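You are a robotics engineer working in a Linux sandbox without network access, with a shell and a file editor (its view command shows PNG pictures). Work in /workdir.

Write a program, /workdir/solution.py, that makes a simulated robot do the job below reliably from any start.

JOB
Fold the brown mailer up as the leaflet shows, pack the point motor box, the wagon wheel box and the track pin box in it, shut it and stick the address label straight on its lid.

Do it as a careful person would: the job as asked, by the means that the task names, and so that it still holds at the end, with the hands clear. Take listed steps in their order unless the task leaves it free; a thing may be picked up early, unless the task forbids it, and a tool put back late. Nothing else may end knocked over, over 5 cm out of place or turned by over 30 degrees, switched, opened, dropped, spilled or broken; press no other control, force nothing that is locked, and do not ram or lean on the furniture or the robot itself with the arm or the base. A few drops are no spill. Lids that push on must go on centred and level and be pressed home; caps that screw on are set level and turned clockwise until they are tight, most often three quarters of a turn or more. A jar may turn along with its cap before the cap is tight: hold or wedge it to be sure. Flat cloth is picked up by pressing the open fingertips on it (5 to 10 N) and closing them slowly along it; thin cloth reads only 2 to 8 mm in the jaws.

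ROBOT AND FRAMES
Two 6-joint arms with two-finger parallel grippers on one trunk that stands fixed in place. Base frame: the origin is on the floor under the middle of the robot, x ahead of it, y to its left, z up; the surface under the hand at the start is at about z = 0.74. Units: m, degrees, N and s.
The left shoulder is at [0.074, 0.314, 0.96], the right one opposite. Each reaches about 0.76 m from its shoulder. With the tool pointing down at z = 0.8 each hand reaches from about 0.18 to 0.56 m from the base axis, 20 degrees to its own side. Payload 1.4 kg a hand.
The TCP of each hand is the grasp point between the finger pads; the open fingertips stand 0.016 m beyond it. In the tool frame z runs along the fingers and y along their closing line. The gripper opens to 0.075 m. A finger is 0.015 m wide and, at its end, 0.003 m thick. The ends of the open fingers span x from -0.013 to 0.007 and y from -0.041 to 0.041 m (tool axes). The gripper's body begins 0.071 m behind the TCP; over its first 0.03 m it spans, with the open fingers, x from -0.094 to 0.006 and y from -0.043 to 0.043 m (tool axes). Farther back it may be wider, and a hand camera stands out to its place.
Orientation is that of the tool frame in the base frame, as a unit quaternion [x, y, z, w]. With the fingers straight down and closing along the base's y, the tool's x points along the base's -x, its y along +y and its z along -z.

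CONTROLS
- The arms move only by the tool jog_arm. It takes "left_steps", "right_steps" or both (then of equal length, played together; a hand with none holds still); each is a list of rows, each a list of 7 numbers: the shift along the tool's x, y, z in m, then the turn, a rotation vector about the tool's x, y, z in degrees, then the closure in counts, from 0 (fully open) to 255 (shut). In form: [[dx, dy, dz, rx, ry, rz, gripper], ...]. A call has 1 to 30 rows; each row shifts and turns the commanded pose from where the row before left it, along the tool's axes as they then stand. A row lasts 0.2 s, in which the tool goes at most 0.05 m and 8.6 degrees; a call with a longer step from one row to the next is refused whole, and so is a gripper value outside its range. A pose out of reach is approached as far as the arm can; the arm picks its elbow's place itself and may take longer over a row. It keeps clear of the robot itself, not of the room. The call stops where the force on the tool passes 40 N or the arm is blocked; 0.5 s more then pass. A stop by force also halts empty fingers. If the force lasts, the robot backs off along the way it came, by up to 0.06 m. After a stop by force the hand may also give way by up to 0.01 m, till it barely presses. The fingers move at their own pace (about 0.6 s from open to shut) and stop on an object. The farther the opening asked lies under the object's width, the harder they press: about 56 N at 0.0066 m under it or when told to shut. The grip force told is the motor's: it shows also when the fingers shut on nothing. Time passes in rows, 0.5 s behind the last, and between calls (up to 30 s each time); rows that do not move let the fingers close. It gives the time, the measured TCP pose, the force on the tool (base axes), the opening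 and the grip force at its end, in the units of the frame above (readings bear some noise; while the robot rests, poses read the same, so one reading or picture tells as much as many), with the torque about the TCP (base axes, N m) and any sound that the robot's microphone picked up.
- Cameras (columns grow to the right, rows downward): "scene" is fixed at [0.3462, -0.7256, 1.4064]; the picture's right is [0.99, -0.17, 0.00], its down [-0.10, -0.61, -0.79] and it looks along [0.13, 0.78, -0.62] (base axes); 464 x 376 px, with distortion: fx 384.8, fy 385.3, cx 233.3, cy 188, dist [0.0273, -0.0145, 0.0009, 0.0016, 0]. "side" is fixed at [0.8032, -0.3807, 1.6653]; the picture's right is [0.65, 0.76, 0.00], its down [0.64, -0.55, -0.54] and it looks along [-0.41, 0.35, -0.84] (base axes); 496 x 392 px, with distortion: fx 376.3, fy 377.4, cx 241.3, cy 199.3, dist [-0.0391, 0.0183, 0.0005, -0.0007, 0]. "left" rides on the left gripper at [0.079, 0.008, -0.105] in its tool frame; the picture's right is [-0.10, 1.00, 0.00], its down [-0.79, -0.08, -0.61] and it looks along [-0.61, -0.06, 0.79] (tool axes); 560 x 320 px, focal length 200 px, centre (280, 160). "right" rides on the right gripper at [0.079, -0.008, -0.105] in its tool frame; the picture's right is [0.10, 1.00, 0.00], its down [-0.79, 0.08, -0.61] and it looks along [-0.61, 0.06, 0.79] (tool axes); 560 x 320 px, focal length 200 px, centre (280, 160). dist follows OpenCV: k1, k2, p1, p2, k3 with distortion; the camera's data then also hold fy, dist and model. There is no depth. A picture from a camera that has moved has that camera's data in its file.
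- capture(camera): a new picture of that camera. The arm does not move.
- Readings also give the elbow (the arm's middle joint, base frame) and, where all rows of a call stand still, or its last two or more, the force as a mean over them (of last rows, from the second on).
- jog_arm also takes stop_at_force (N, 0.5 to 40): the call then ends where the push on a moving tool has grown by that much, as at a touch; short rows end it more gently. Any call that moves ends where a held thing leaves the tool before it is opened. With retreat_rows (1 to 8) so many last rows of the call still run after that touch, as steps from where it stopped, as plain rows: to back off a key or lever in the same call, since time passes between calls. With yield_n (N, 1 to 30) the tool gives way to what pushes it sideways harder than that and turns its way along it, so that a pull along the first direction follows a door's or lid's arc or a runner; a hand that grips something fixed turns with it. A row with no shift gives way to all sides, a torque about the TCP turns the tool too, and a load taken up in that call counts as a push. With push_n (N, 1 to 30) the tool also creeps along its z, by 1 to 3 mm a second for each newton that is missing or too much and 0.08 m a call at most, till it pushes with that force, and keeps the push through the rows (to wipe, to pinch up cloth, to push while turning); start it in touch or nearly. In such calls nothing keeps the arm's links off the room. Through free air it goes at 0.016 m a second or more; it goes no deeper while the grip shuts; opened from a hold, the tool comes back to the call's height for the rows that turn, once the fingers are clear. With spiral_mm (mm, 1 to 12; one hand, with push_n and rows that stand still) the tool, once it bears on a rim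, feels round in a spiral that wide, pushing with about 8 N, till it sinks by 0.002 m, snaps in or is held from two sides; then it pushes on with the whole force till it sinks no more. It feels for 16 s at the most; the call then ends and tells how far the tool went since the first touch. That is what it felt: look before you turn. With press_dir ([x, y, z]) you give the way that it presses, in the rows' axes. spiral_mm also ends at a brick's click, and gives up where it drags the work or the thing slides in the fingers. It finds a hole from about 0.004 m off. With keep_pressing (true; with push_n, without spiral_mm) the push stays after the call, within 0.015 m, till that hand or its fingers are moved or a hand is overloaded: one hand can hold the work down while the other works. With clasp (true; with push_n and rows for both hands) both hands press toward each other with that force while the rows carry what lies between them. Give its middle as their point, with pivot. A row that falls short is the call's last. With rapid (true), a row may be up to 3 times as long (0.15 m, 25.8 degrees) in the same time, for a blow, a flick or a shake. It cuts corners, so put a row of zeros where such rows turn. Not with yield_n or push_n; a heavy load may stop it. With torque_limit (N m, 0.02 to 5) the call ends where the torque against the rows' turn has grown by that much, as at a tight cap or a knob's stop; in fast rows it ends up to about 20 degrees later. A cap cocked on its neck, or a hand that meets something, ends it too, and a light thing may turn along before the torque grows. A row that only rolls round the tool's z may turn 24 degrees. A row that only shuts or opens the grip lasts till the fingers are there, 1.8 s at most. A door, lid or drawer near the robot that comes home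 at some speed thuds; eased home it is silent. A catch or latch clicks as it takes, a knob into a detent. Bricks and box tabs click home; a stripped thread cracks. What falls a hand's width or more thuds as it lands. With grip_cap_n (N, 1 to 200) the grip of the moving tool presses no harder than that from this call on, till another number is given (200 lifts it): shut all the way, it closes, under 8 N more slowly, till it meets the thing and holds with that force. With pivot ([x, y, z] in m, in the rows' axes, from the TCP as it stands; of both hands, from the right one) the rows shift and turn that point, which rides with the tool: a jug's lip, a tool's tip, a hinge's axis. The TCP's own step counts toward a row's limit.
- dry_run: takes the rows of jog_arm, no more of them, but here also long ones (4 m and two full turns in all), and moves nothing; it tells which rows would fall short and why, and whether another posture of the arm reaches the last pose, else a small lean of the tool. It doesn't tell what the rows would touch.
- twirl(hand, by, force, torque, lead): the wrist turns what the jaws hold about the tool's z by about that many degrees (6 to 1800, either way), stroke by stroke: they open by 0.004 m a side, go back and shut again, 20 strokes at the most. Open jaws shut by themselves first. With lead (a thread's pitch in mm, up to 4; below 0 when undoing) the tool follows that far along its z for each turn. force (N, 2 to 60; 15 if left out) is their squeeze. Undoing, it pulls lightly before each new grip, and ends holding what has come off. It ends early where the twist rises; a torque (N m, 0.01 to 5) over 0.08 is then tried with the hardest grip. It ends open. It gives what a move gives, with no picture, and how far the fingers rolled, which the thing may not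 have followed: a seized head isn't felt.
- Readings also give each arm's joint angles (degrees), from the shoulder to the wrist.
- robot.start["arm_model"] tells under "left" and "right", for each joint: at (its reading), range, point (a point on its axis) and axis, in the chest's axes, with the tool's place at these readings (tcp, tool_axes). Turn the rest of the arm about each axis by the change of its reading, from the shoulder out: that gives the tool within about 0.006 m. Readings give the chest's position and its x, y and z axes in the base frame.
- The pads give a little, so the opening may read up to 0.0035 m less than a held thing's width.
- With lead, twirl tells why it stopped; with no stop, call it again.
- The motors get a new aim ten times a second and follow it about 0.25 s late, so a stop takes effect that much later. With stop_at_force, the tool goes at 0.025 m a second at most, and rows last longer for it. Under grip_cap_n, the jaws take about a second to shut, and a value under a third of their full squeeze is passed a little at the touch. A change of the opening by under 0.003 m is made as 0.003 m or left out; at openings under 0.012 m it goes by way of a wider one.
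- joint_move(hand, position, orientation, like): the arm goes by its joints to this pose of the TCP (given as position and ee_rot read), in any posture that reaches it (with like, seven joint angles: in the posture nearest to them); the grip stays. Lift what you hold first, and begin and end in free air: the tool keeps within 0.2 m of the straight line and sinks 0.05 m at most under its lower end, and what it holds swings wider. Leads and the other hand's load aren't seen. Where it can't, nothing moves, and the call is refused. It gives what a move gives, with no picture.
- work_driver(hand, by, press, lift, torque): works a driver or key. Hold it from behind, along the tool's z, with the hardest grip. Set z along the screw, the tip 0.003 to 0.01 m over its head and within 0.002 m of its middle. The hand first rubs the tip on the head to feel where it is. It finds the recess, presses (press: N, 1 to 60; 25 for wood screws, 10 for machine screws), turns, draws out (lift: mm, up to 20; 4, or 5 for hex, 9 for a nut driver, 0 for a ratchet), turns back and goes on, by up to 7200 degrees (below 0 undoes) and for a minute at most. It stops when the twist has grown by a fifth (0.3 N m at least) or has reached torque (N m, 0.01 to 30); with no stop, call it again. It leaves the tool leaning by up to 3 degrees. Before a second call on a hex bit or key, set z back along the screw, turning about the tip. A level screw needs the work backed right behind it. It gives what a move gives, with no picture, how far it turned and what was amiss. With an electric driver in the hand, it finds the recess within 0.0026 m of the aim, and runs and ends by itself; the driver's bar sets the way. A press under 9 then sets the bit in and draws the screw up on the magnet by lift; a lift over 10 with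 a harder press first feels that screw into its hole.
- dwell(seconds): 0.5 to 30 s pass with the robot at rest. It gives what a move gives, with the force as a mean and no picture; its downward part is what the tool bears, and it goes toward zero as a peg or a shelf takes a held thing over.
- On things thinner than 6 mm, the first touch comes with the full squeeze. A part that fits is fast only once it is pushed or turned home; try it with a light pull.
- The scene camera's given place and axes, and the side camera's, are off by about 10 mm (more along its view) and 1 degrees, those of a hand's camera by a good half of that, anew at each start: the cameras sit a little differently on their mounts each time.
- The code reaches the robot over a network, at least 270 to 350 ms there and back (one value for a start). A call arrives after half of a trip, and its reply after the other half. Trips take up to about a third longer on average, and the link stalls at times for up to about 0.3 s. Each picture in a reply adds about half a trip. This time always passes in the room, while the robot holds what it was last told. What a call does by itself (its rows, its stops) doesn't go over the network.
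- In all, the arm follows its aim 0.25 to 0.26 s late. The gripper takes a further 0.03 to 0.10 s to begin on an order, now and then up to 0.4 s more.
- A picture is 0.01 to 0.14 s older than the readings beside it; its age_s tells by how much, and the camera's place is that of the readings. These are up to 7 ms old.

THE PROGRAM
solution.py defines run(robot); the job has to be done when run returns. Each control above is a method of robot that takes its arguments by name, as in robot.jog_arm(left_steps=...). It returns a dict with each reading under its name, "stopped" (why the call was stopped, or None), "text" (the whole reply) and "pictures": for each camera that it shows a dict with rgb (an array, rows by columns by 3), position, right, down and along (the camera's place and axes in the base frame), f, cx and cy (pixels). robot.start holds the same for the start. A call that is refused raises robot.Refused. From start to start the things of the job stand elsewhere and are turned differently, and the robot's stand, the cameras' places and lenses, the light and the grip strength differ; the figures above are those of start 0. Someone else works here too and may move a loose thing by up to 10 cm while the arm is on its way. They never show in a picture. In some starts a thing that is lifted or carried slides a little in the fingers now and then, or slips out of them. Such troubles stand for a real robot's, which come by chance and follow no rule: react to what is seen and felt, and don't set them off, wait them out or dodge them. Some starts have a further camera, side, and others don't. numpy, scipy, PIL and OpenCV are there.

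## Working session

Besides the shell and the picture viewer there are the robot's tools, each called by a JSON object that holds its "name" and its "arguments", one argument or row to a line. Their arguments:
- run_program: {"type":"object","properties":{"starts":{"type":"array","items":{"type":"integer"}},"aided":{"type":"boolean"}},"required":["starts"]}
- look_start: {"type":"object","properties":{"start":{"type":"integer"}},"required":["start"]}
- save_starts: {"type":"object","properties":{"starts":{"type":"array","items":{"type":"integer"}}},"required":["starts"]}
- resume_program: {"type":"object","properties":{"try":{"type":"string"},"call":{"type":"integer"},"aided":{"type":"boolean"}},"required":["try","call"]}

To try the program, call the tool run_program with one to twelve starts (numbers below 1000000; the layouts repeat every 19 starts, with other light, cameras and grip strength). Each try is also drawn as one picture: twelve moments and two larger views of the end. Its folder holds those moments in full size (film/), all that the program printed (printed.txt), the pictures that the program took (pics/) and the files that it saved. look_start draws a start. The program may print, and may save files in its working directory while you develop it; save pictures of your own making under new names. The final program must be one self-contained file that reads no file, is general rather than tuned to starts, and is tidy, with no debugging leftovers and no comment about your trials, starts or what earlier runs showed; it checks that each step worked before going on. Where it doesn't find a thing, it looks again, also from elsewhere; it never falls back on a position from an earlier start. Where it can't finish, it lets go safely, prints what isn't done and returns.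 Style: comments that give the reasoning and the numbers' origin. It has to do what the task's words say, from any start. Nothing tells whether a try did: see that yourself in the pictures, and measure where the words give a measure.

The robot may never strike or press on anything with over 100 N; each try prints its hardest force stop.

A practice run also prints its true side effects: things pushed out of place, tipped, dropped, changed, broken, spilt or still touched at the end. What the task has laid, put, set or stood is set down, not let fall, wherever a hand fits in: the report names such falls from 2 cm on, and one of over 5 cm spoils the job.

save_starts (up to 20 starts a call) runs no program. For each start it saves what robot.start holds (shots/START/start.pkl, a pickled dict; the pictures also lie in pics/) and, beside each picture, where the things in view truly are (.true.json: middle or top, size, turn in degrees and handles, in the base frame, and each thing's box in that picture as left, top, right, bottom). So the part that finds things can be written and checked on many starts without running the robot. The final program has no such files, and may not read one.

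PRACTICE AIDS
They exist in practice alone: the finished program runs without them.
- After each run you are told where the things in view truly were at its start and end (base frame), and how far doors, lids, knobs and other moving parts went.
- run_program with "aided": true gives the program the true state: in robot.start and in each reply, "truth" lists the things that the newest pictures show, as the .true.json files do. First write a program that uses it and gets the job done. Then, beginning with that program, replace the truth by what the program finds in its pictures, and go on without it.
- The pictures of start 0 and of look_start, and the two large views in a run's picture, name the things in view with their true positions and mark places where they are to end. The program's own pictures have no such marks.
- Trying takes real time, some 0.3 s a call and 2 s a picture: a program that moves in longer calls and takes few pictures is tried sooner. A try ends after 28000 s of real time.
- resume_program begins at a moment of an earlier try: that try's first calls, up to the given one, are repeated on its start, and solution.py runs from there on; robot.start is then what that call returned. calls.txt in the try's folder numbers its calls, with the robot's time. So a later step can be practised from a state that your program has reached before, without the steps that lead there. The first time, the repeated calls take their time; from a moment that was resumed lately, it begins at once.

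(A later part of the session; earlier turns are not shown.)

```bash
cd /workdir && cat src/c_mailer.py src/e_room.py ops.py dev.py solution.py show.sh
```

```text
# ---------------------------------------------------------------- the mailer

# The mailer's frame lies on the table under the middle of its floor: x runs from the front wall
# to the lid, y to the left. The blank's measures are taken from pictures of it lying flat.
CARD = 3.0
HALF_X, HALF_Y = 56.5, 93.3         # the floor, crease to crease
WALL = 73.2                         # height of a wall, crease to crease
EAR_Y, LID_Y, LID = 90.0, 82.0, 110.0
STRIP, INNER = 6.8, 71.0            # the top and the inner leaf of a side wall


def mirrored(half):
    return half + [(x, -y) for x, y in half[::-1]]


def blank():
    """Panels as name: (parent, point on the crease, crease axis, convex outline), parents first."""
    mid, back, top = CARD / 2, HALF_X + WALL, HALF_Y + WALL
    panels = {"floor": (None, None, None, mirrored([(-HALF_X, HALF_Y), (HALF_X, HALF_Y)])),
              "front": ("floor", (-HALF_X, 0, mid), (0, 1, 0), mirrored([(-129.1, EAR_Y), (-HALF_X, EAR_Y)])),
              "back": ("floor", (HALF_X, 0, mid), (0, -1, 0), mirrored([(HALF_X, EAR_Y), (back, EAR_Y)])),
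              "lid": ("back", (back, 0, mid), (0, -1, 0), mirrored([(back, LID_Y), (back + LID, LID_Y)])),
              "tuck": ("lid", (back + LID, 0, mid), (0, -1, 0),
                       mirrored([(back + LID, 77.4), (290, 77.4), (302.6, 72.3), (307.9, 59.5)]))}
    ear = [(60.5, EAR_Y), (60.5, 142.1), (111.5, 142.1), (126.3, 118), (127.3, EAR_Y)]
    wing = [(133, LID_Y), (138, 100), (151, 121.5), (165, 134.5), (181, 146), (211, 146), (234, LID_Y)]
    for hand, s in SIDE.items():
        for name, parent, y, outline in (
                ("front ear", "front", EAR_Y, [(-x, y) for x, y in ear]),
                ("back ear", "back", EAR_Y, ear),
                ("outer", "floor", HALF_Y, [(-58, HALF_Y), (-58, top), (58, top), (58, HALF_Y)]),
                ("top", hand + " outer", top, [(-53, top), (-53, top + STRIP), (53, top + STRIP), (53, top)]),
                ("inner", hand + " top", top + STRIP, [(-52.7, top + STRIP), (-51.8, top + STRIP + INNER),
                                                       (51.8, top + STRIP + INNER), (52.7, top + STRIP)]),
                ("wing", "lid", LID_Y, wing)):
            panels[f"{hand} {name}"] = (parent, (0, s * y, mid), (s, 0, 0), [(a, s * b) for a, b in outline])
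    # Outlines run anticlockwise, so that an edge's outward normal lies to its right.
    return {n: (p, None if c is None else np.array(c, float), a,
                cv2.convexHull(np.array(o, np.float32))[:, 0].astype(float)) for n, (p, c, a, o) in panels.items()}


PANELS = blank()
CREASES = [n for n in PANELS if n != "floor"]
SLABS = {n: Solid([np.array([(*p, z) for p in panel[3] for z in (0, CARD)])]) for n, panel in PANELS.items()}


def unfold(angles):
    """Pose of every panel in the mailer's frame, from a dict of crease angles (flat where none is given)."""
    poses = {}
    for name, (parent, point, axis, _) in PANELS.items():
        poses[name] = np.eye(4) if parent is None else poses[parent] @ about(point, axis, angles.get(name, 0.0))
    return poses


# ---------------------------------------------------------------- keeping clear

# The stand that carries the arms, measured in the fixed cameras' pictures; it overhangs the table.
STAND = Solid([block((-100, 170), (-430, 430), (850, 880))], 25)


class Posture:
    """An arm at given joint readings, with what is needed to measure its room."""

    def __init__(self, arm, q=None, opening=None):
        self.q = arm.aim_q if q is None else q
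        self.tool = arm.true(self.q)
        self.solids = hand_solids(int(round(arm.grip if opening is None else opening)))
        self.balls, self.radii = arm.links(self.q)

    def from_body(self, solid, T, first=0):
        """Room between a solid and all of the arm but its fingers."""
        links = solid.distance(carry(inverse(T), self.balls[first:])) - self.radii[first:]
        return min(links.min(), clearance(self.solids[1], self.tool, solid, T))

    def from_fingers(self, solid, T):
        return clearance(self.solids[0], self.tool, solid, T)

    def from_arm(self, other):
        links = np.linalg.norm(self.balls[:, None] - other.balls, axis=2) - self.radii[:, None] - other.radii
        mine = [min(self.from_body(s, other.tool), self.from_fingers(s, other.tool)) for s in other.solids]
        theirs = [(s.distance(carry(inverse(self.tool), other.balls)) - other.radii).min() for s in self.solids]
        return min(links.min(), *mine, *theirs)

    def room(self, things, other=None):
        """Room to everything, by name; a name that starts with "fingers" is the fingers' room."""
        lowest = [carry(self.tool, s.points)[:, 2].min() for s in self.solids]
        out = {"fingers table": lowest[0] - TABLE, "table": min(lowest[1], (self.balls[:, 2] - self.radii).min()) - TABLE,
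               "stand": min(self.from_body(STAND, np.eye(4), 8), self.from_fingers(STAND, np.eye(4)))}
        for name, (solid, T) in things.items():
            out[name], out["fingers " + name] = self.from_body(solid, T), self.from_fingers(solid, T)
        if other:
            out["other arm"] = self.from_arm(other)
        return out


def other_hand(hand):
    return HANDS[hand == "left"]


def panels_of(mailer):
    return {name: (SLABS[name], T) for name, T in zip(PANELS, mailer.panels())}


def route(arm, goal, opening, things, other, margin=20.0):
    """Joint readings that lead through free air from where the arm is to the goal's, or None.

    Two trees of free moves grow, one from each end, first by drawing the hand up, back and aside,
    then by random steps, until a free move joins them.
    """
    def room(q):
        return np.array(list(Posture(arm, q, opening).room(things, other).values()))

    def far(a, b):
        return abs(a - b) @ [1, 1, 0.8, 0.4, 0.3, 0.2]      # about 8 mm of the hand's way a unit

    ends = [(q, room(q)) for q in (arm.aim_q, goal)]
    # The robot guards itself against its stand and its other arm, so there the margin only has to spare a refusal.
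    margin = np.array([{"stand": 5, "other arm": 10}.get(n, margin) for n in Posture(arm).room(things, other)])

    def free(a, b):
        """Near its ends a route may be as tight as they are; from there the margin grows."""
        count = int(np.ceil(max(far(a, b) / 2.5, 1)))
        for i in sorted(range(1, count + 1), key=lambda i: -(i & -i)):
            q = a + (b - a) * i / count
            if (room(q) < np.min([margin] + [r - 2 + 0.5 * far(q, end) for end, r in ends], axis=0)).any():
                return False
        return True

    if free(arm.aim_q, goal):
        return [goal]
    trees, dice = [[[q]] for q, _ in ends], np.random.default_rng(0)

    def grow(side, path, q):
        """Add a branch; returns it, and the whole route if it reaches the other tree."""
        if not free(path[-1], q):
            return None, None
        trees[side].append(path + [q])
        meet = min(trees[1 - side], key=lambda p: far(p[-1], q))
        whole = (path + [q] + meet[::-1])[::-1 if side else 1] if free(q, meet[-1]) else None
        return path + [q], whole

    def attempts():
        for way in ((0, 0, 1), None, (0, arm.side, 1), (0, arm.side, 0.3), (1, arm.side, 1)):
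            paths = [tree[0] for tree in trees]
            for distance in (35, 80, 150, 230):
                for side in (1, 0):
                    if paths[side]:
                        T = arm.true(ends[side][0])
                        to = pose(distance * (-T[:3, 2] if way is None else unit(way))) @ T
                        paths[side], whole = grow(side, paths[side], arm.solve(to, paths[side][-1])[0])
                        yield whole
        for i in range(400):
            base = trees[i % 2][dice.integers(len(trees[i % 2]))]
            yield grow(i % 2, base, np.clip(base[-1] + dice.normal(0, [8, 8, 10, 15, 15, 25]), arm.low(), arm.high()))[1]

    whole = next(filter(None, attempts()), None)
    for i in range(len(whole or []) - 2, 0, -1):
        if free(whole[i - 1], whole[i + 1]):
            del whole[i]
    return whole and whole[1:]
from dev import *
import itertools
TN={'front wall':'front','back wall':'back','lid':'lid','tuck flap':'tuck','tuck':'tuck','lid tuck':'tuck'}
for _h in HANDS: TN.update({f'{_h} front ear':f'{_h} front ear',f'{_h} back ear':f'{_h} back ear',f'{_h} outer wall':f'{_h} outer',f'{_h} wall top':f'{_h} top',f'{_h} inner wall':f'{_h} inner',f'{_h} lid wing':f'{_h} wing'})
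def tight(r,lim=12): return ' '.join(f'{k}={v:.0f}' for k,v in sorted(r.items(),key=lambda x:x[1]) if v<lim)
class Ops:
    def __init__(s,b,o):
        s.b=b; s.o=o; s.rig=o['rig']; s.F=o.get('F',o['M'].frame); s.z0=1.2; s.A=o.setdefault('A',{}); s.things={}
        s.dry=isinstance(b,Dry); s.worst={}
        if s.dry: s.rig.play=s.fake; s.rig.note=lambda r:None
    def fake(s,paths,**k):
        for i in range(max(map(len,paths.values()))):
            for h,p in paths.items():
                a=s.rig.arms[h]; a.q,a.grip=p[min(i,len(p)-1)]; a.aim_q=a.q; a.opening=a.grip; a.command=a.read=a.chain(a.q)[0]; a.force=np.zeros(3)
            for h in paths:
                for n,v in s.room(h).items():
                    if n!='fingers table': s.worst[n]=min(v,s.worst.get(n,99))
    def expect(s,**A):
        if s.dry: s.A.update({k.replace('_',' '):v for k,v in A.items()})
    def st(s,tag,h,on=TIP,cams=None,keep=()):
        if s.dry: print(tag,tight(s.worst,8).replace('fingers ','f:')); s.worst={}; return
        stater(s.b,s.rig,s.F)(tag,h,on,cams or (h,),keep); s.angles()
    def angles(s):
        for n,t in s.b.T.items():
            if 'now' in t: s.A[TN[n]]=t['now']
    def world(s): return {**panels_of(Mailer(s.F,s.A)),**s.things}
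    def room(s,h,T=None,w=None,A=None,q0=None):
        a=s.rig.arms[h]; q,miss=(a.aim_q,0) if T is None else a.reach(T) if q0 is None else a.solve(T,q0)
        r=Posture(a,q,w).room({**panels_of(Mailer(s.F,{**s.A,**(A or {})})),**s.things},Posture(s.rig.arms[other_hand(h)]))
        if miss>1: r['MISS']=-miss
        return r
    def travel(s,h,T,w=None):
        a=s.rig.arms[h]; q,miss=a.reach(T); assert miss<15,f'travel miss {miss}'
        w=a.grip if w is None else w
        way=route(a,q,max(w,a.grip),s.world(),Posture(s.rig.arms[other_hand(h)]))
        assert way,'no route '+tight(s.room(h,T,w))
        r=s.rig.play({h:s.rig.thin(a,[(p,w) for p in way])}); assert not r,r
    def W(s,h,T,f,on=TIP,G=None): return s.rig.arms[h].pressing(T,(s.F if G is None else G)[:3,:3]@f,on)
    def park(s,h,w=None): s.travel(h,tool((320,380*SIDE[h],950)),w)
    def postures(s,h,keys,w):
        a=s.rig.arms[h]; q=a.reach(keys[0])[0]; out=[]
        for T in keys: q=a.solve(T,q)[0]; out.append(Posture(a,q,w))
        return out
    def hold(s,h,spots,f=(0,0,-28),against=(),A=()):
        k=SIDE[h]; a=s.rig.arms[h]; res=[]; ws=[s.world()]+[{**panels_of(Mailer(s.F,{**s.A,**x}))} for x in A]
        for (x,y),lx,ly,fa in itertools.product(spots,(-5,5,15),(5,15,25,40),(0,30,60,90)):
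            T=s.F@tool((x,y,3),(lx,-k*ly),-k*fa); q,m=a.reach(T)
            if m>1: continue
            q0=a.aim_q; a.aim_q=q; Ps=[Posture(a,q,0),Posture(a,a.solve(s.W(h,T,f),q)[0],0)]; a.aim_q=q0
            r={}
            for w in ws:
                for n,v in Ps[0].room(w).items():
                    if not(n.startswith('fingers') and (n=='fingers table' or abs(w[n[8:]][1][2,2]-1)<.01)): r[n]=min(v,r.get(n,99))
            r['other']=min([P.from_arm(p) for p in against for P in Ps],default=99)
            res.append((min(*r.values(),30)-ly/20,x,y,lx,ly,fa,tight(r,25)))
        best=max(res); s.b.p('hold',h,*best); _,x,y,lx,ly,fa,_=best
        T=lambda z:s.F@tool((x,y,z),(lx,-k*ly),-k*fa)
        s.travel(h,T(15),0); s.rig.settle(h); s.rig.go(h,s.W(h,T(4.5),(0,0,-8)),s.W(h,T(4.5),f),speed=30)
    def lift(s,h,dz=25):
        a=s.rig.arms[h]; s.rig.go(h,a.now(),pose((0,0,dz))@a.now(),slack=30)
    def both(s,L,R,speed=60,**k):
        p={h:s.rig.plan(h,keys,speed) for h,keys in zip(HANDS,(L,R))}; return s.rig.play(p,**k)
    def slide(s,goal,spots=((30,80),(30,-80)),lean=(15,15)):
        rig=s.rig; arms=[rig.arms[h] for h in HANDS]
        T=lambda F,h,z:F@tool((*spots[HANDS.index(h)],z),(lean[0],-SIDE[h]*lean[1]),0)
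        for h in HANDS: s.travel(h,T(s.F,h,15),0); rig.settle(h)
        s.both(*[[T(s.F,h,2.5)] for h in HANDS],speed=20)
        for h in HANDS: s.st('down',h)
        z=[carry(inverse(s.F)@a.now(),TIP) for a in arms]; aim=[T(s.F,h,2.5) for h in HANDS]
        want=[carry(goal,p) for p in z]
        for i in range(3):
            miss=[(w-carry(a.now(),TIP))*(1,1,0) for w,a in zip(want,arms)]
            if max(map(np.linalg.norm,miss))<1.5: break
            aim=[pose(m)@t for m,t in zip(miss,aim)]
            s.both(*[[t] for t in aim],speed=50)
        s.both(*[[a.now(),pose((0,0,25))@a.now()] for a in arms]); s.st('up','left',cams=('side',)); s.F=goal; s.sync()
    def peel(s,h,G,k,r,top=40,f=10,w=50,pitch=0,l=10,name=None,slow=False):
        """G: frame on the crease; the flap lies toward k*y"""
        rig=s.rig; ON=np.array([3,w/2*k,16.])
        P=lambda y,z,l=l: G@fork((0,k*y,z),-k*l,pitch,0,ON)
        W=lambda T,fy,fz: s.W(h,T,(0,k*fy,fz),ON,G)
        s.travel(h,P(r+7,12),w); rig.settle(h)
        rig.go(h,W(P(r+6,1),0,-9),speed=20,on=ON)
        z0=carry(inverse(G)@rig.arms[h].now(),ON)[2]+0.13*rig.arms[h].force[2]
        rig.go(h,W(P(r,z0),-f,-9),speed=30,on=ON)
        A=lambda a,f=f,t=1: W(P(r*cosd(a),z0+r*sind(a),l+a*.15),-f*cosd(a)-t*sind(a),-f*sind(a)+t*cosd(a))
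        rig.go(h,A(0,t=0),A(3),speed=10,on=ON); rig.go(h,*[A(a) for a in np.linspace(7,top,4)],speed=25,on=ON); s.st('peel',h,ON)
        if slow: rig.go(h,A(top/2,t=0),A(2,6,0),P(r+10,12),speed=25,on=ON)
        else: rig.go(h,A(top-12,3),P(r+15,r*sind(top-12)+5),speed=40,on=ON)
        s.st('  off',h,ON)
    def fold(s,h,G,k,r,top=170,w=50,wait=1,f=2,r1=None,pitch=(0,0)):
        rig=s.rig; ON=np.array([3,w/2*k,16.]); r1=r1 or r-12
        P=lambda y,z,l,p=pitch[0]: G@fork((0,k*y,z+s.z0),-k*l,p,0,ON)
        def B(a):
            u=np.interp(a,(0,30,60),(r-6,r-10,r1))
            return s.W(h,P(u*cosd(a)+1.5*sind(a),1.5+u*sind(a)-1.5*cosd(a),np.interp(a,(0,60,150),(30,25,0)),np.interp(a,(0,150),pitch)),(0,-k*sind(a)*f,cosd(a)*f),ON,G)
        s.travel(h,P(r+10,15,28),w); rig.go(h,P(r+8,1,28),P(r-6,1,28),on=ON,speed=60)
        rig.go(h,*[B(a) for a in np.linspace(20,top,11)],on=ON,speed=60); rig.note(s.b.dwell(seconds=wait)); s.st('fold',h,ON)
        rig.go(h,*[B(a) for a in np.linspace(top,.6*top-20,5)],on=ON,speed=80); T=rig.arms[h].true(rig.arms[h].aim_q)
        rig.go(h,pose((0,0,60))@T,slack=20); s.st('  off',h,ON)
    def sync(s):
        if s.dry: return s.F
        m=s.b.T['brown mailer']; F0=s.o['M'].frame
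        s.F=s.o['F']=level(F0[0,3]+m['centre'][0]*1000-381,F0[1,3]+m['centre'][1]*1000+15,yaw_of(F0)+m['yaw']+89); return s.F
class Off(Ops):
    def __init__(s,F,A=None):
        s.rig=offline(); s.F=F; s.A=A or {}; s.things={}
    def put(s,h,T,w=0):
        a=s.rig.arms[h]; a.aim_q,m=a.reach(T); a.grip=w; return m
class Dry:
    n=0
    def p(s,*a): print(*a)
    def resume(s,path): return pickle.load(open(path,'rb'))[1]
    def __getattr__(s,n): return lambda *a,**k:None
def nip(s,h,G,k,r,top=26,w=75,N=24,N1=14,pitch=0,verbose=False,back=.4,zlow=-1,over=1,name=None):
    rig=s.rig; a=rig.arms[h]; OUT=np.array([3,k*w/2,16.]); IN=np.array([3,-k*(w/2+1.5),16.]); l0=np.degrees(3/w); out=[]
    def pr(t):
        if verbose and not s.dry:
            s.b.capture(camera=h); T=inverse(G)@a.now(); ww=a.opening
            s.b.p('   ',t,'out',carry(T,(3,k*ww/2,16))[1:]*(k,1),'in',carry(T,(3,-k*ww/2,16))[1:]*(k,1),G[:3,:3].T@a.force*(1,k,1),'w',ww,'g',rig.reply.get(h+'_grasp_force'),np.array(rig.reply[h+'_moment'])*10,' '.join(x for x in s.b.truth(s.b.n-1).split() if 'ear' not in x and 'Bw' not in x))
    P=lambda u,z,l: G@fork((0,k*u,z),-k*l,pitch,0,OUT)
    s.travel(h,P(r+6,12,6),w); rig.settle(h)
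    rig.go(h,P(r+6,zlow,6),P(r-over,zlow,6),speed=20,on=OUT); pr('in')
    T0=P(r-over,1.2,l0); mid=.8*IN+.2*OUT
    rig.go(h,s.W(h,T0,(0,0,-8),OUT*.5+IN*.5),s.W(h,T0,(0,0,-N),mid),speed=25); pr('press')
    for sq in (6,9,12,15):
        rig.grasp(h,w-sq)
        if s.dry or rig.reply[h+'_grasp_force']>4.5: break
    pr('squeeze')
    if not s.dry: out=[f'w{a.opening:.1f}',f"g{rig.reply.get(h+'_grasp_force'):.0f}"]
    c=carry(T0,IN); R=lambda t:s.W(h,about(c,G[:3,0],k*t)@T0,(0,0,-np.interp(t,(0,14),(N,N1))),IN)
    if verbose: rig.go(h,R(0),speed=25,on=IN,slack=25); pr(0); rig.go(h,R(6),speed=25,on=IN,slack=25); pr(6)
    rig.go(h,*[R(t) for t in np.linspace(0,top,4)[1:]],speed=25,on=IN,slack=25); pr(top)
    if name and not s.dry: s.b.capture(camera=h); s.angles(); out+=[f'w{a.opening:.1f}',f"g{rig.reply.get(h+'_grasp_force'):.0f}",'>',round(sum(s.A.get(n,0) for n in name))]
    rig.go(h,R(top*back),speed=25,on=IN,slack=25); pr('back')
    rig.grasp(h,min(75,w+4)); T=a.now(); rig.go(h,T,pose(G[:3,1]*k*4+(0,0,6))@T,pose(G[:3,1]*k*6+(0,0,25))@T,speed=40,slack=25)
    if not name: s.st('off',h)
    return out
Ops.nip=nip
def fold_path(G,k,r,a0,top,w,l0,l1,pitch):
    """poses of the hand whose outer pad carries the flap from a0 to top"""
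    d=np.clip((r*sind(a0)-1)/cosd(l0),6,14)
    def B(a,out=0):
        l=np.interp(a,(90-l0,max(top,100)),(l0,l1)); p=np.interp(a,(20,110),pitch); flat=a>90-l0
        u=(r-np.interp(a,(90-l0,110-l0),(d,max(d,13))) if flat else r)+out
        return G@fork((0,k*(u*cosd(a)+1.5*sind(a)),2.7+u*sind(a)-1.5*cosd(a)),-k*l,p,0,(3,k*w/2,16 if flat else 16-d))
    return B,d
def fold(s,h,G,k,r,a0,top=170,w=50,wait=1,f=2,l0=35,l1=0,pitch=(0,0),verbose=()):
    rig=s.rig; ON=np.array([3,w/2*k,16.]); B,d=fold_path(G,k,r,a0,top,w,l0,l1,pitch)
    a0=max(a0,np.degrees((d*cosd(l0)+.5)/r))
    C=lambda a,f=f:s.W(h,B(a),(0,-k*(sind(a)*f+cosd(a)*(a<60)),cosd(a)*f),ON,G)
    o=lambda y,z:pose(G[:3,:3]@(0,k*y,z))@B(a0)
    s.travel(h,o(14,12),w); rig.settle(h); rig.go(h,o(10,0),o(0,0),on=ON,speed=50)
    at=a0
    for t in (*verbose,top):
        rig.go(h,*[C(a) for a in np.linspace(at,t,2+int((t-at)/14))[1:]],on=ON,speed=60); at=t
        if t==top:
            for _ in range(3):
                a=rig.arms[h]; miss=carry(B(top),ON)-carry(a.now(),ON); rig.go(h,pose(miss)@a.true(a.aim_q),on=ON,speed=30)
        s.st(f'fold{t}',h,ON)
    rig.go(h,*[C(a,0) for a in np.linspace(top,.6*top-22,5)],on=ON,speed=80); T=rig.arms[h].true(rig.arms[h].aim_q)
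    rig.go(h,pose(G[:3,:3]@(0,k*5,40))@T,slack=20); s.st('  off',h,ON)
Ops.fold=fold
def ear_grip(s,h,back,pitch,at=(104,36),ear=90):
    k=SIDE[h]; U=unfold({'back':back,h+' back ear':ear})[h+' back ear']
    return s.F@fork(carry(U,(at[0],k*(90+at[1]),1.5))+(0,0,1.2),0,pitch,0,(3,0,7))
Ops.ear_grip=ear_grip
def wall_stroke(s,h,a0,a1,a2,p1,at=(95,36),grip=True,down=1.0):
    """rigid ear grip at wall a0, turn to a1 (hand pitch p1), back to a2"""
    rig=s.rig; ON=np.array([3,0,7.]); E=lambda a,dz=0:pose((0,0,-dz))@s.ear_grip(h,a,p1-a1+a,at)
    if grip:
        rig.go(h,E(a0),on=ON); rig.settle(h); rig.grasp(h,0); s.st('grip',h,ON)
    rig.go(h,*[E(a,down) for a in np.linspace(a0,a1,8)[1:]],on=ON,speed=50); s.st(f'back{a1}',h,ON,cams=(h,'side'))
    if a2 is not None:
        rig.go(h,*[E(a,down) for a in np.linspace(a1,a2,5)[1:]],on=ON,speed=50); rig.grasp(h,14); s.expect(back=a2)
    return E
Ops.wall_stroke=wall_stroke
def curl_keys(s,h,top=162,hgt=38,r=52.1,pitch=42):
    k=SIDE[h]; U=s.F@unfold({'front':s.A['front']})['front']; R=turn((0,0,-k*pitch))@np.array([(0,k,0),(0,0,k),(1,0,0)],float).T
    def P(c,n,w=45,up=0): return U@pose(np.array((-56.5-hgt-up,k*(90+c),1.5+n))-R@(-2,k*w/2,16),R),w
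    n=r*sind(top)+1.5
    return P,[P(34,-26),P(38,-8),P(36,14),P(24,30),P(0,39),P(-20,39),P(-36,39)],P(r*cosd(top)-1,n,n+1.5)
def curl(s,h,**kw):
    rig=s.rig; P,arc,end=curl_keys(s,h,**kw)
    s.travel(h,*P(34,-26,up=45)); rig.go(h,*arc[:3],speed=70); s.st('ear20',h); rig.go(h,*arc[3:5],speed=70); s.st('ear90',h); rig.go(h,*arc[5:],speed=70); s.st('ear133',h)
    rig.go(h,end,speed=30); rig.note(s.b.dwell(seconds=1)); s.st('pinch',h,keep=(h,))
    rig.go(h,arc[6],arc[5],arc[4],P(18,39),P(18,39,up=45),speed=60); s.expect(**{h+' front ear':90}); s.st('off',h,keep=(h,))
Ops.curl=curl
def chain_at(h,a,t,r,X,z=1.5):
    k=SIDE[h]; U=unfold({h+' outer':a,h+' top':t/2,h+' inner':t/2})[h+' inner']
    return carry(U,(X,k*(173.1+r),z))+UP*1.2
def side_lift(s,h,X=-15,l=32,w=30,pitch=18,top=90):
    rig=s.rig; k=SIDE[h]; F=s.F; ON=np.array([3,k*w/2,16.])
    P=lambda y,z:F@fork((X,k*y,z),-k*l,0,0,ON)
    E=lambda a,t,d:F@fork(chain_at(h,a,t,71,X,0),-k*l,0,0,ON-(0,0,d))
    G=lambda a,t,p=pitch:F@fork(chain_at(h,a,t,71-20,X),-k*(90-a-t),p,0)
    s.travel(h,P(256,14),w); rig.settle(h); rig.go(h,P(252,1.5),P(238.5,1.5),on=ON,speed=50)
    rig.go(h,E(0,16,9),E(3,26,11),E(6,38,15),G(10,80-l,0),speed=50); s.st('under',h,ON); rig.grasp(h,0); s.st('pinch',h)
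    keys=[G(*x) for x in ((20,42,5),(40,30,12),(60,24),(75,20),(top,16))]
    rig.go(h,*keys,speed=70,slack=15); s.st('raised',h,cams=(h,'side'))
    rig.go(h,G(75,18),G(60,20),G(48,22),speed=80); rig.grasp(h,25); rig.go(h,G(48,22)@pose((0,0,-35))); s.expect(**{h+' outer':47,h+' top':10,h+' inner':10}); s.st('free',h)
Ops.side_lift=side_lift
def roll_key(s,h,a,t,l,X=-15,pitch=20,r=55,w=None):
    k=SIDE[h]; A=chain_at(h,a,t,r,X,-1 if t>60 else -3)
    w=min(75,(95.5-k*A[1])/cosd(l)) if w is None else w
    return s.F@fork(A,-k*l,pitch,0,(3,-k*w/2,16)),w
Ops.roll_key=roll_key
def side_roll(s,h,pitch=25,X=-13):
    rig=s.rig; K=lambda a,t,l,r=52,w=None:s.roll_key(h,a,t,l,r=r,w=w,pitch=pitch,X=X)
    s.travel(h,*K(27,14,48,30,45)); rig.settle(h)
    rig.go(h,K(45,20,50,26,60),K(65,22,50,26,75),K(85,25,50,30,75),speed=50); s.st('85',h)
    rig.go(h,K(90,45,50,40,75),K(90,70,42,46),K(90,95,30,50),speed=50); s.st('95',h)
    rig.go(h,K(90,120,15),K(90,150,5),speed=50); s.st('150',h)
    rig.go(h,K(90,170,0),speed=30); s.st('170',h); rig.go(h,K(90,180,0),speed=30); s.st('180',h)
    s.expect(**{h+' outer':90,h+' top':90,h+' inner':90})
Ops.side_roll=side_roll
def twist_key(s,h,a,aw=None,hgt=47,r=37):
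    k=SIDE[h]; n=h+' front ear'; U=s.F@unfold({'front':aw or s.A['front'],n:a})[n]; R=np.array([(0,-k,0),(0,0,-k),(1,0,0)],float).T
    return pose((0,0,1.2))@U@pose(np.array((-56.5-hgt,k*(90+r),1.5))-R@TIP,R)
def twist(s,h,top=162,a0=12):
    rig=s.rig; aw=s.A['front']; K=lambda a:twist_key(s,h,a,aw)
    T=K(a0).copy(); T[:3,3]=twist_key(s,h,s.A.get(h+' front ear',0),aw,r=34)[:3,3]
    s.travel(h,T@pose((0,0,-45)),50); rig.settle(h); rig.go(h,T,(K(a0),12),speed=50); rig.grasp(h,0); s.st('grip',h)
    rig.go(h,*[K(a) for a in np.linspace(a0,90,7)[1:]]); s.st('ear90',h)
    rig.go(h,*[K(a) for a in np.linspace(90,top,7)[1:]]); rig.note(s.b.dwell(seconds=1)); s.st('top',h,keep=(h,))
    rig.go(h,*[K(a) for a in np.linspace(top,90,7)[1:]]); rig.grasp(h,16); rig.go(h,K(90)@pose((0,0,-45))); s.expect(**{h+' front ear':90}); s.st('off',h,keep=(h,))
Ops.twist=twist
def drag(s,h,goal,y=20):
    rig=s.rig; k=SIDE[h]; U=unfold({'front':s.A['front']})['front']; R=np.array([(0,k,0),(0,0,k),(1,0,0)],float).T
    K=lambda F:pose((0,0,1.2))@F@U@pose(np.array((-56.5-48,k*y,1.5))-R@TIP,R)
    s.travel(h,K(s.F)@pose((0,0,-45)),30); rig.settle(h); rig.go(h,K(s.F)); rig.grasp(h,0); s.st('grip',h)
    rig.go(h,K(goal),speed=70); rig.settle(h); rig.grasp(h,20); s.F=goal; rig.go(h,K(goal)@pose((0,0,-45))); s.st('dragged',h); s.sync()
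Ops.drag=drag
"""dev helpers: loads src/*.py into one namespace, records calls, checkpoints"""
import glob, pickle, time, os, sys, traceback, types
lib=types.ModuleType('lib'); sys.modules['lib']=lib
for _f in sorted(glob.glob('/workdir/src/*.py')): exec(compile(open(_f).read(),_f,'exec'),lib.__dict__)
from lib import *
np.set_printoptions(precision=1,suppress=True,linewidth=170)
class Rec:
    def __init__(s,robot):
        s.r=robot; s.start=robot.start; s.Refused=robot.Refused; s.log=[('start',{},robot.start)]; s.f=open('log.txt','w'); s.n=0; s.T={}; s.snaps=[]
    def __getattr__(s,n):
        if n.startswith('__'): raise AttributeError(n)
        def f(**k):
            r=getattr(s.r,n)(**k); s.log.append((n,k,r)); s.n+=1
            if n=='capture':
                for t in r.get('truth',[]): s.T[t['name'].replace('brown mailer ','')]=dict(t,n=s.n)
            if r.get('stopped'): s.p('   STOP',s.n,r['stopped'][:110])
            for key in r:
                if 'sound' in key or 'hear' in key or 'reach' in key: s.p('   NOTE',s.n,key[:30],r[key])
            return r
        return f
    def save(s): pickle.dump(s.log,open('log.pkl','wb'))
    def p(s,*a): print(*[round(float(x),1) if isinstance(x,(float,np.floating)) else x for x in a],file=s.f,flush=True)
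    def truth(s,since=0):
        short=lambda n:''.join(w[0] for w in n.split()[:-1]).upper()+n.split()[-1]
        out=[f"{short(n)}={t['now']:.0f}" for n,t in s.T.items() if 'now' in t and t['n']>since and abs(t['now'])>0.9]
        m=s.T.get('brown mailer')
        if m and m['n']>since: out.append(f"M={[round(c*1000) for c in m['centre']]},{m['yaw']+90:.0f},t{m['tilt']}")
        return ' '.join(out)
    def snap(s,tag,cams=('scene','side'),keep=None):
        n=s.n
        for c in cams:
            im=s.capture(camera=c)['pictures'][c]
            if keep is None or c in keep: s.snaps.append((tag,c,im))
        s.p(f'[{s.n}]',tag,s.truth(n))
    def check(s,tag,obj):
        rig=obj['rig']; rb=rig.robot; rig.robot=None
        pickle.dump((s.n,obj),open(f'ck_{tag}.pkl','wb')); rig.robot=rb; s.p('CHECK',tag,s.n)
    def resume(s,path):
        s.n,obj=pickle.load(open(path,'rb')); obj['rig'].robot=s; return obj
def sheet(snaps,centre,path,cols=4,size=300,span=400):
    tiles=[]
    for tag,c,im in snaps:
        v=View(im);rgb=(255*(v.rgb/255.)**0.75).astype(np.uint8)
        if c in('scene','side'):
            u=v.pixels(np.array([centre]))[0];r=span/2*v.f[0]/v.depth(centre);k=size/2/r
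            t=cv2.warpAffine(rgb,np.array([[k,0,size/2-k*u[0]],[0,k,size/2-k*u[1]]]),(size,size),flags=cv2.INTER_CUBIC)
        else:
            t=cv2.resize(rgb[::-1,::-1][:,120:440],(size,size),interpolation=cv2.INTER_AREA)
        cv2.putText(t,tag,(3,14),0,0.5,(255,255,0),1);tiles.append(t)
    if not tiles: return
    while len(tiles)%cols: tiles.append(0*tiles[0])
    cv2.imwrite(path,np.vstack([np.hstack(tiles[i:i+cols]) for i in range(0,len(tiles),cols)])[...,::-1])
def runner(body,robot,centre=(390,-15,780),**k):
    b=Rec(robot)
    try: body(b)
    except Exception: b.p(traceback.format_exc())
    finally:
        b.save(); sheet(b.snaps,np.array(getattr(b,'__dict__').get('centre',centre),float),'sheet.png',**k)
        os.system('cp log.txt /workdir/v/log.txt; cp sheet.png /workdir/v/sheet.png 2>/dev/null')
def start_cal(b):
    o=b.resume('/workdir/runs/005_start0/ck_cal.pkl')
    for a in o['rig'].arms.values(): a.errors[20]-=2
    return o
def stater(b,rig,F):
    def st(tag,h='left',on=TIP,cams=None,keep=()):
        a=rig.arms[h]; n=b.n
        for c in cams or (h,'side','scene'):
            im=b.capture(camera=c)['pictures'][c]
            if c in keep: b.snaps.append((tag,c,im))
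        b.p(f'[{b.n}]',tag,carry(inverse(F)@a.now(),on),a.force,f'w{a.opening:.0f}',b.truth(n))
    return st
SHELF=Solid([block((-100,170),(-430,430),(850,880))],25)
def room(arm,q,op,M=None,other=None,things=()):
    """clearances by name; other=(arm,q,op)"""
    T=arm.true(q); fing,body=hand_solids(int(round(op))); c,r=arm.links(q); out={}
    out['table']=min(carry(T,body.points)[:,2].min(),(c[:,2]-r).min())-TABLE
    out['ftable']=carry(T,fing.points)[:,2].min()-TABLE
    sol=[('shelf',SHELF,np.eye(4))]+list(things)
    if M is not None: sol+=[(n,SLABS[n],P) for n,P in zip(PANELS,M.panels())]
    for n,s,P in sol:
        k=8 if n=='shelf' else 0
        out['f:'+n]=clearance(fing,T,s,P); out[n]=min(clearance(body,T,s,P),(s.distance(carry(inverse(P),c[k:]))-r[k:]).min())
    if other:
        a2,q2,op2=other; T2=a2.true(q2); s2=hand_solids(int(round(op2))); c2,r2=a2.links(q2)
        out['other']=min(*[clearance(a,T,b,T2) for a in (fing,body) for b in s2],(np.linalg.norm(c[:,None]-c2,axis=2)-r[:,None]-r2).min(),
            *[(b.distance(carry(inverse(T2),c))-r).min() for b in s2],*[(b.distance(carry(inverse(T),c2))-r2).min() for b in (fing,body)])
    return out
def report(tag,arm,T,op,M=None,other=None,things=(),lim=12,q0=None):
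    q,miss=arm.reach(T) if q0 is None else arm.solve(T,q0)
    r=room(arm,q,op,M,other,things)
    print(tag,f'miss {miss:.0f}' if miss>1 else '',np.round(q).astype(int),' '.join(f'{k}={v:.0f}' for k,v in sorted(r.items(),key=lambda x:x[1]) if v<lim))
    return q
def offline():
    class R: start=pickle.load(open('/workdir/shots/0/start.pkl','rb'))
    return Rig(R)
def fork(point,roll=0,pitch=0,facing=0,on=TIP):
    R=turn((0,0,facing))@turn((roll,0,0))@turn((0,-pitch,0))@np.diag([-1.,1,-1])
    return pose(np.asarray(point,float)-R@np.asarray(on,float),R)
import sys; sys.path.insert(0,'/workdir')
from ops import *
def body(b):
    o=b.resume('/workdir/runs/055_start0/ck_lifted.pkl'); s=Ops(b,o); rig=s.rig; F=s.F; h='left'; s.A['left outer']=40
    s.side_roll(h); b.check('squeeze',o); rig.grasp(h,7); s.st('squeeze',h); rig.grasp(h,40); s.st('open',h,keep=(h,))
def run(robot): runner(body,robot,centre=(360,15,780),size=250,span=300)
if __name__=='__main__': body(Dry())
#!/bin/bash
sed 's/[LR]Bear=8[89] //g' /workdir/v/log.txt | grep -v '^ *[~^]' | cut -c1-190 | tail -${1:-45}
```

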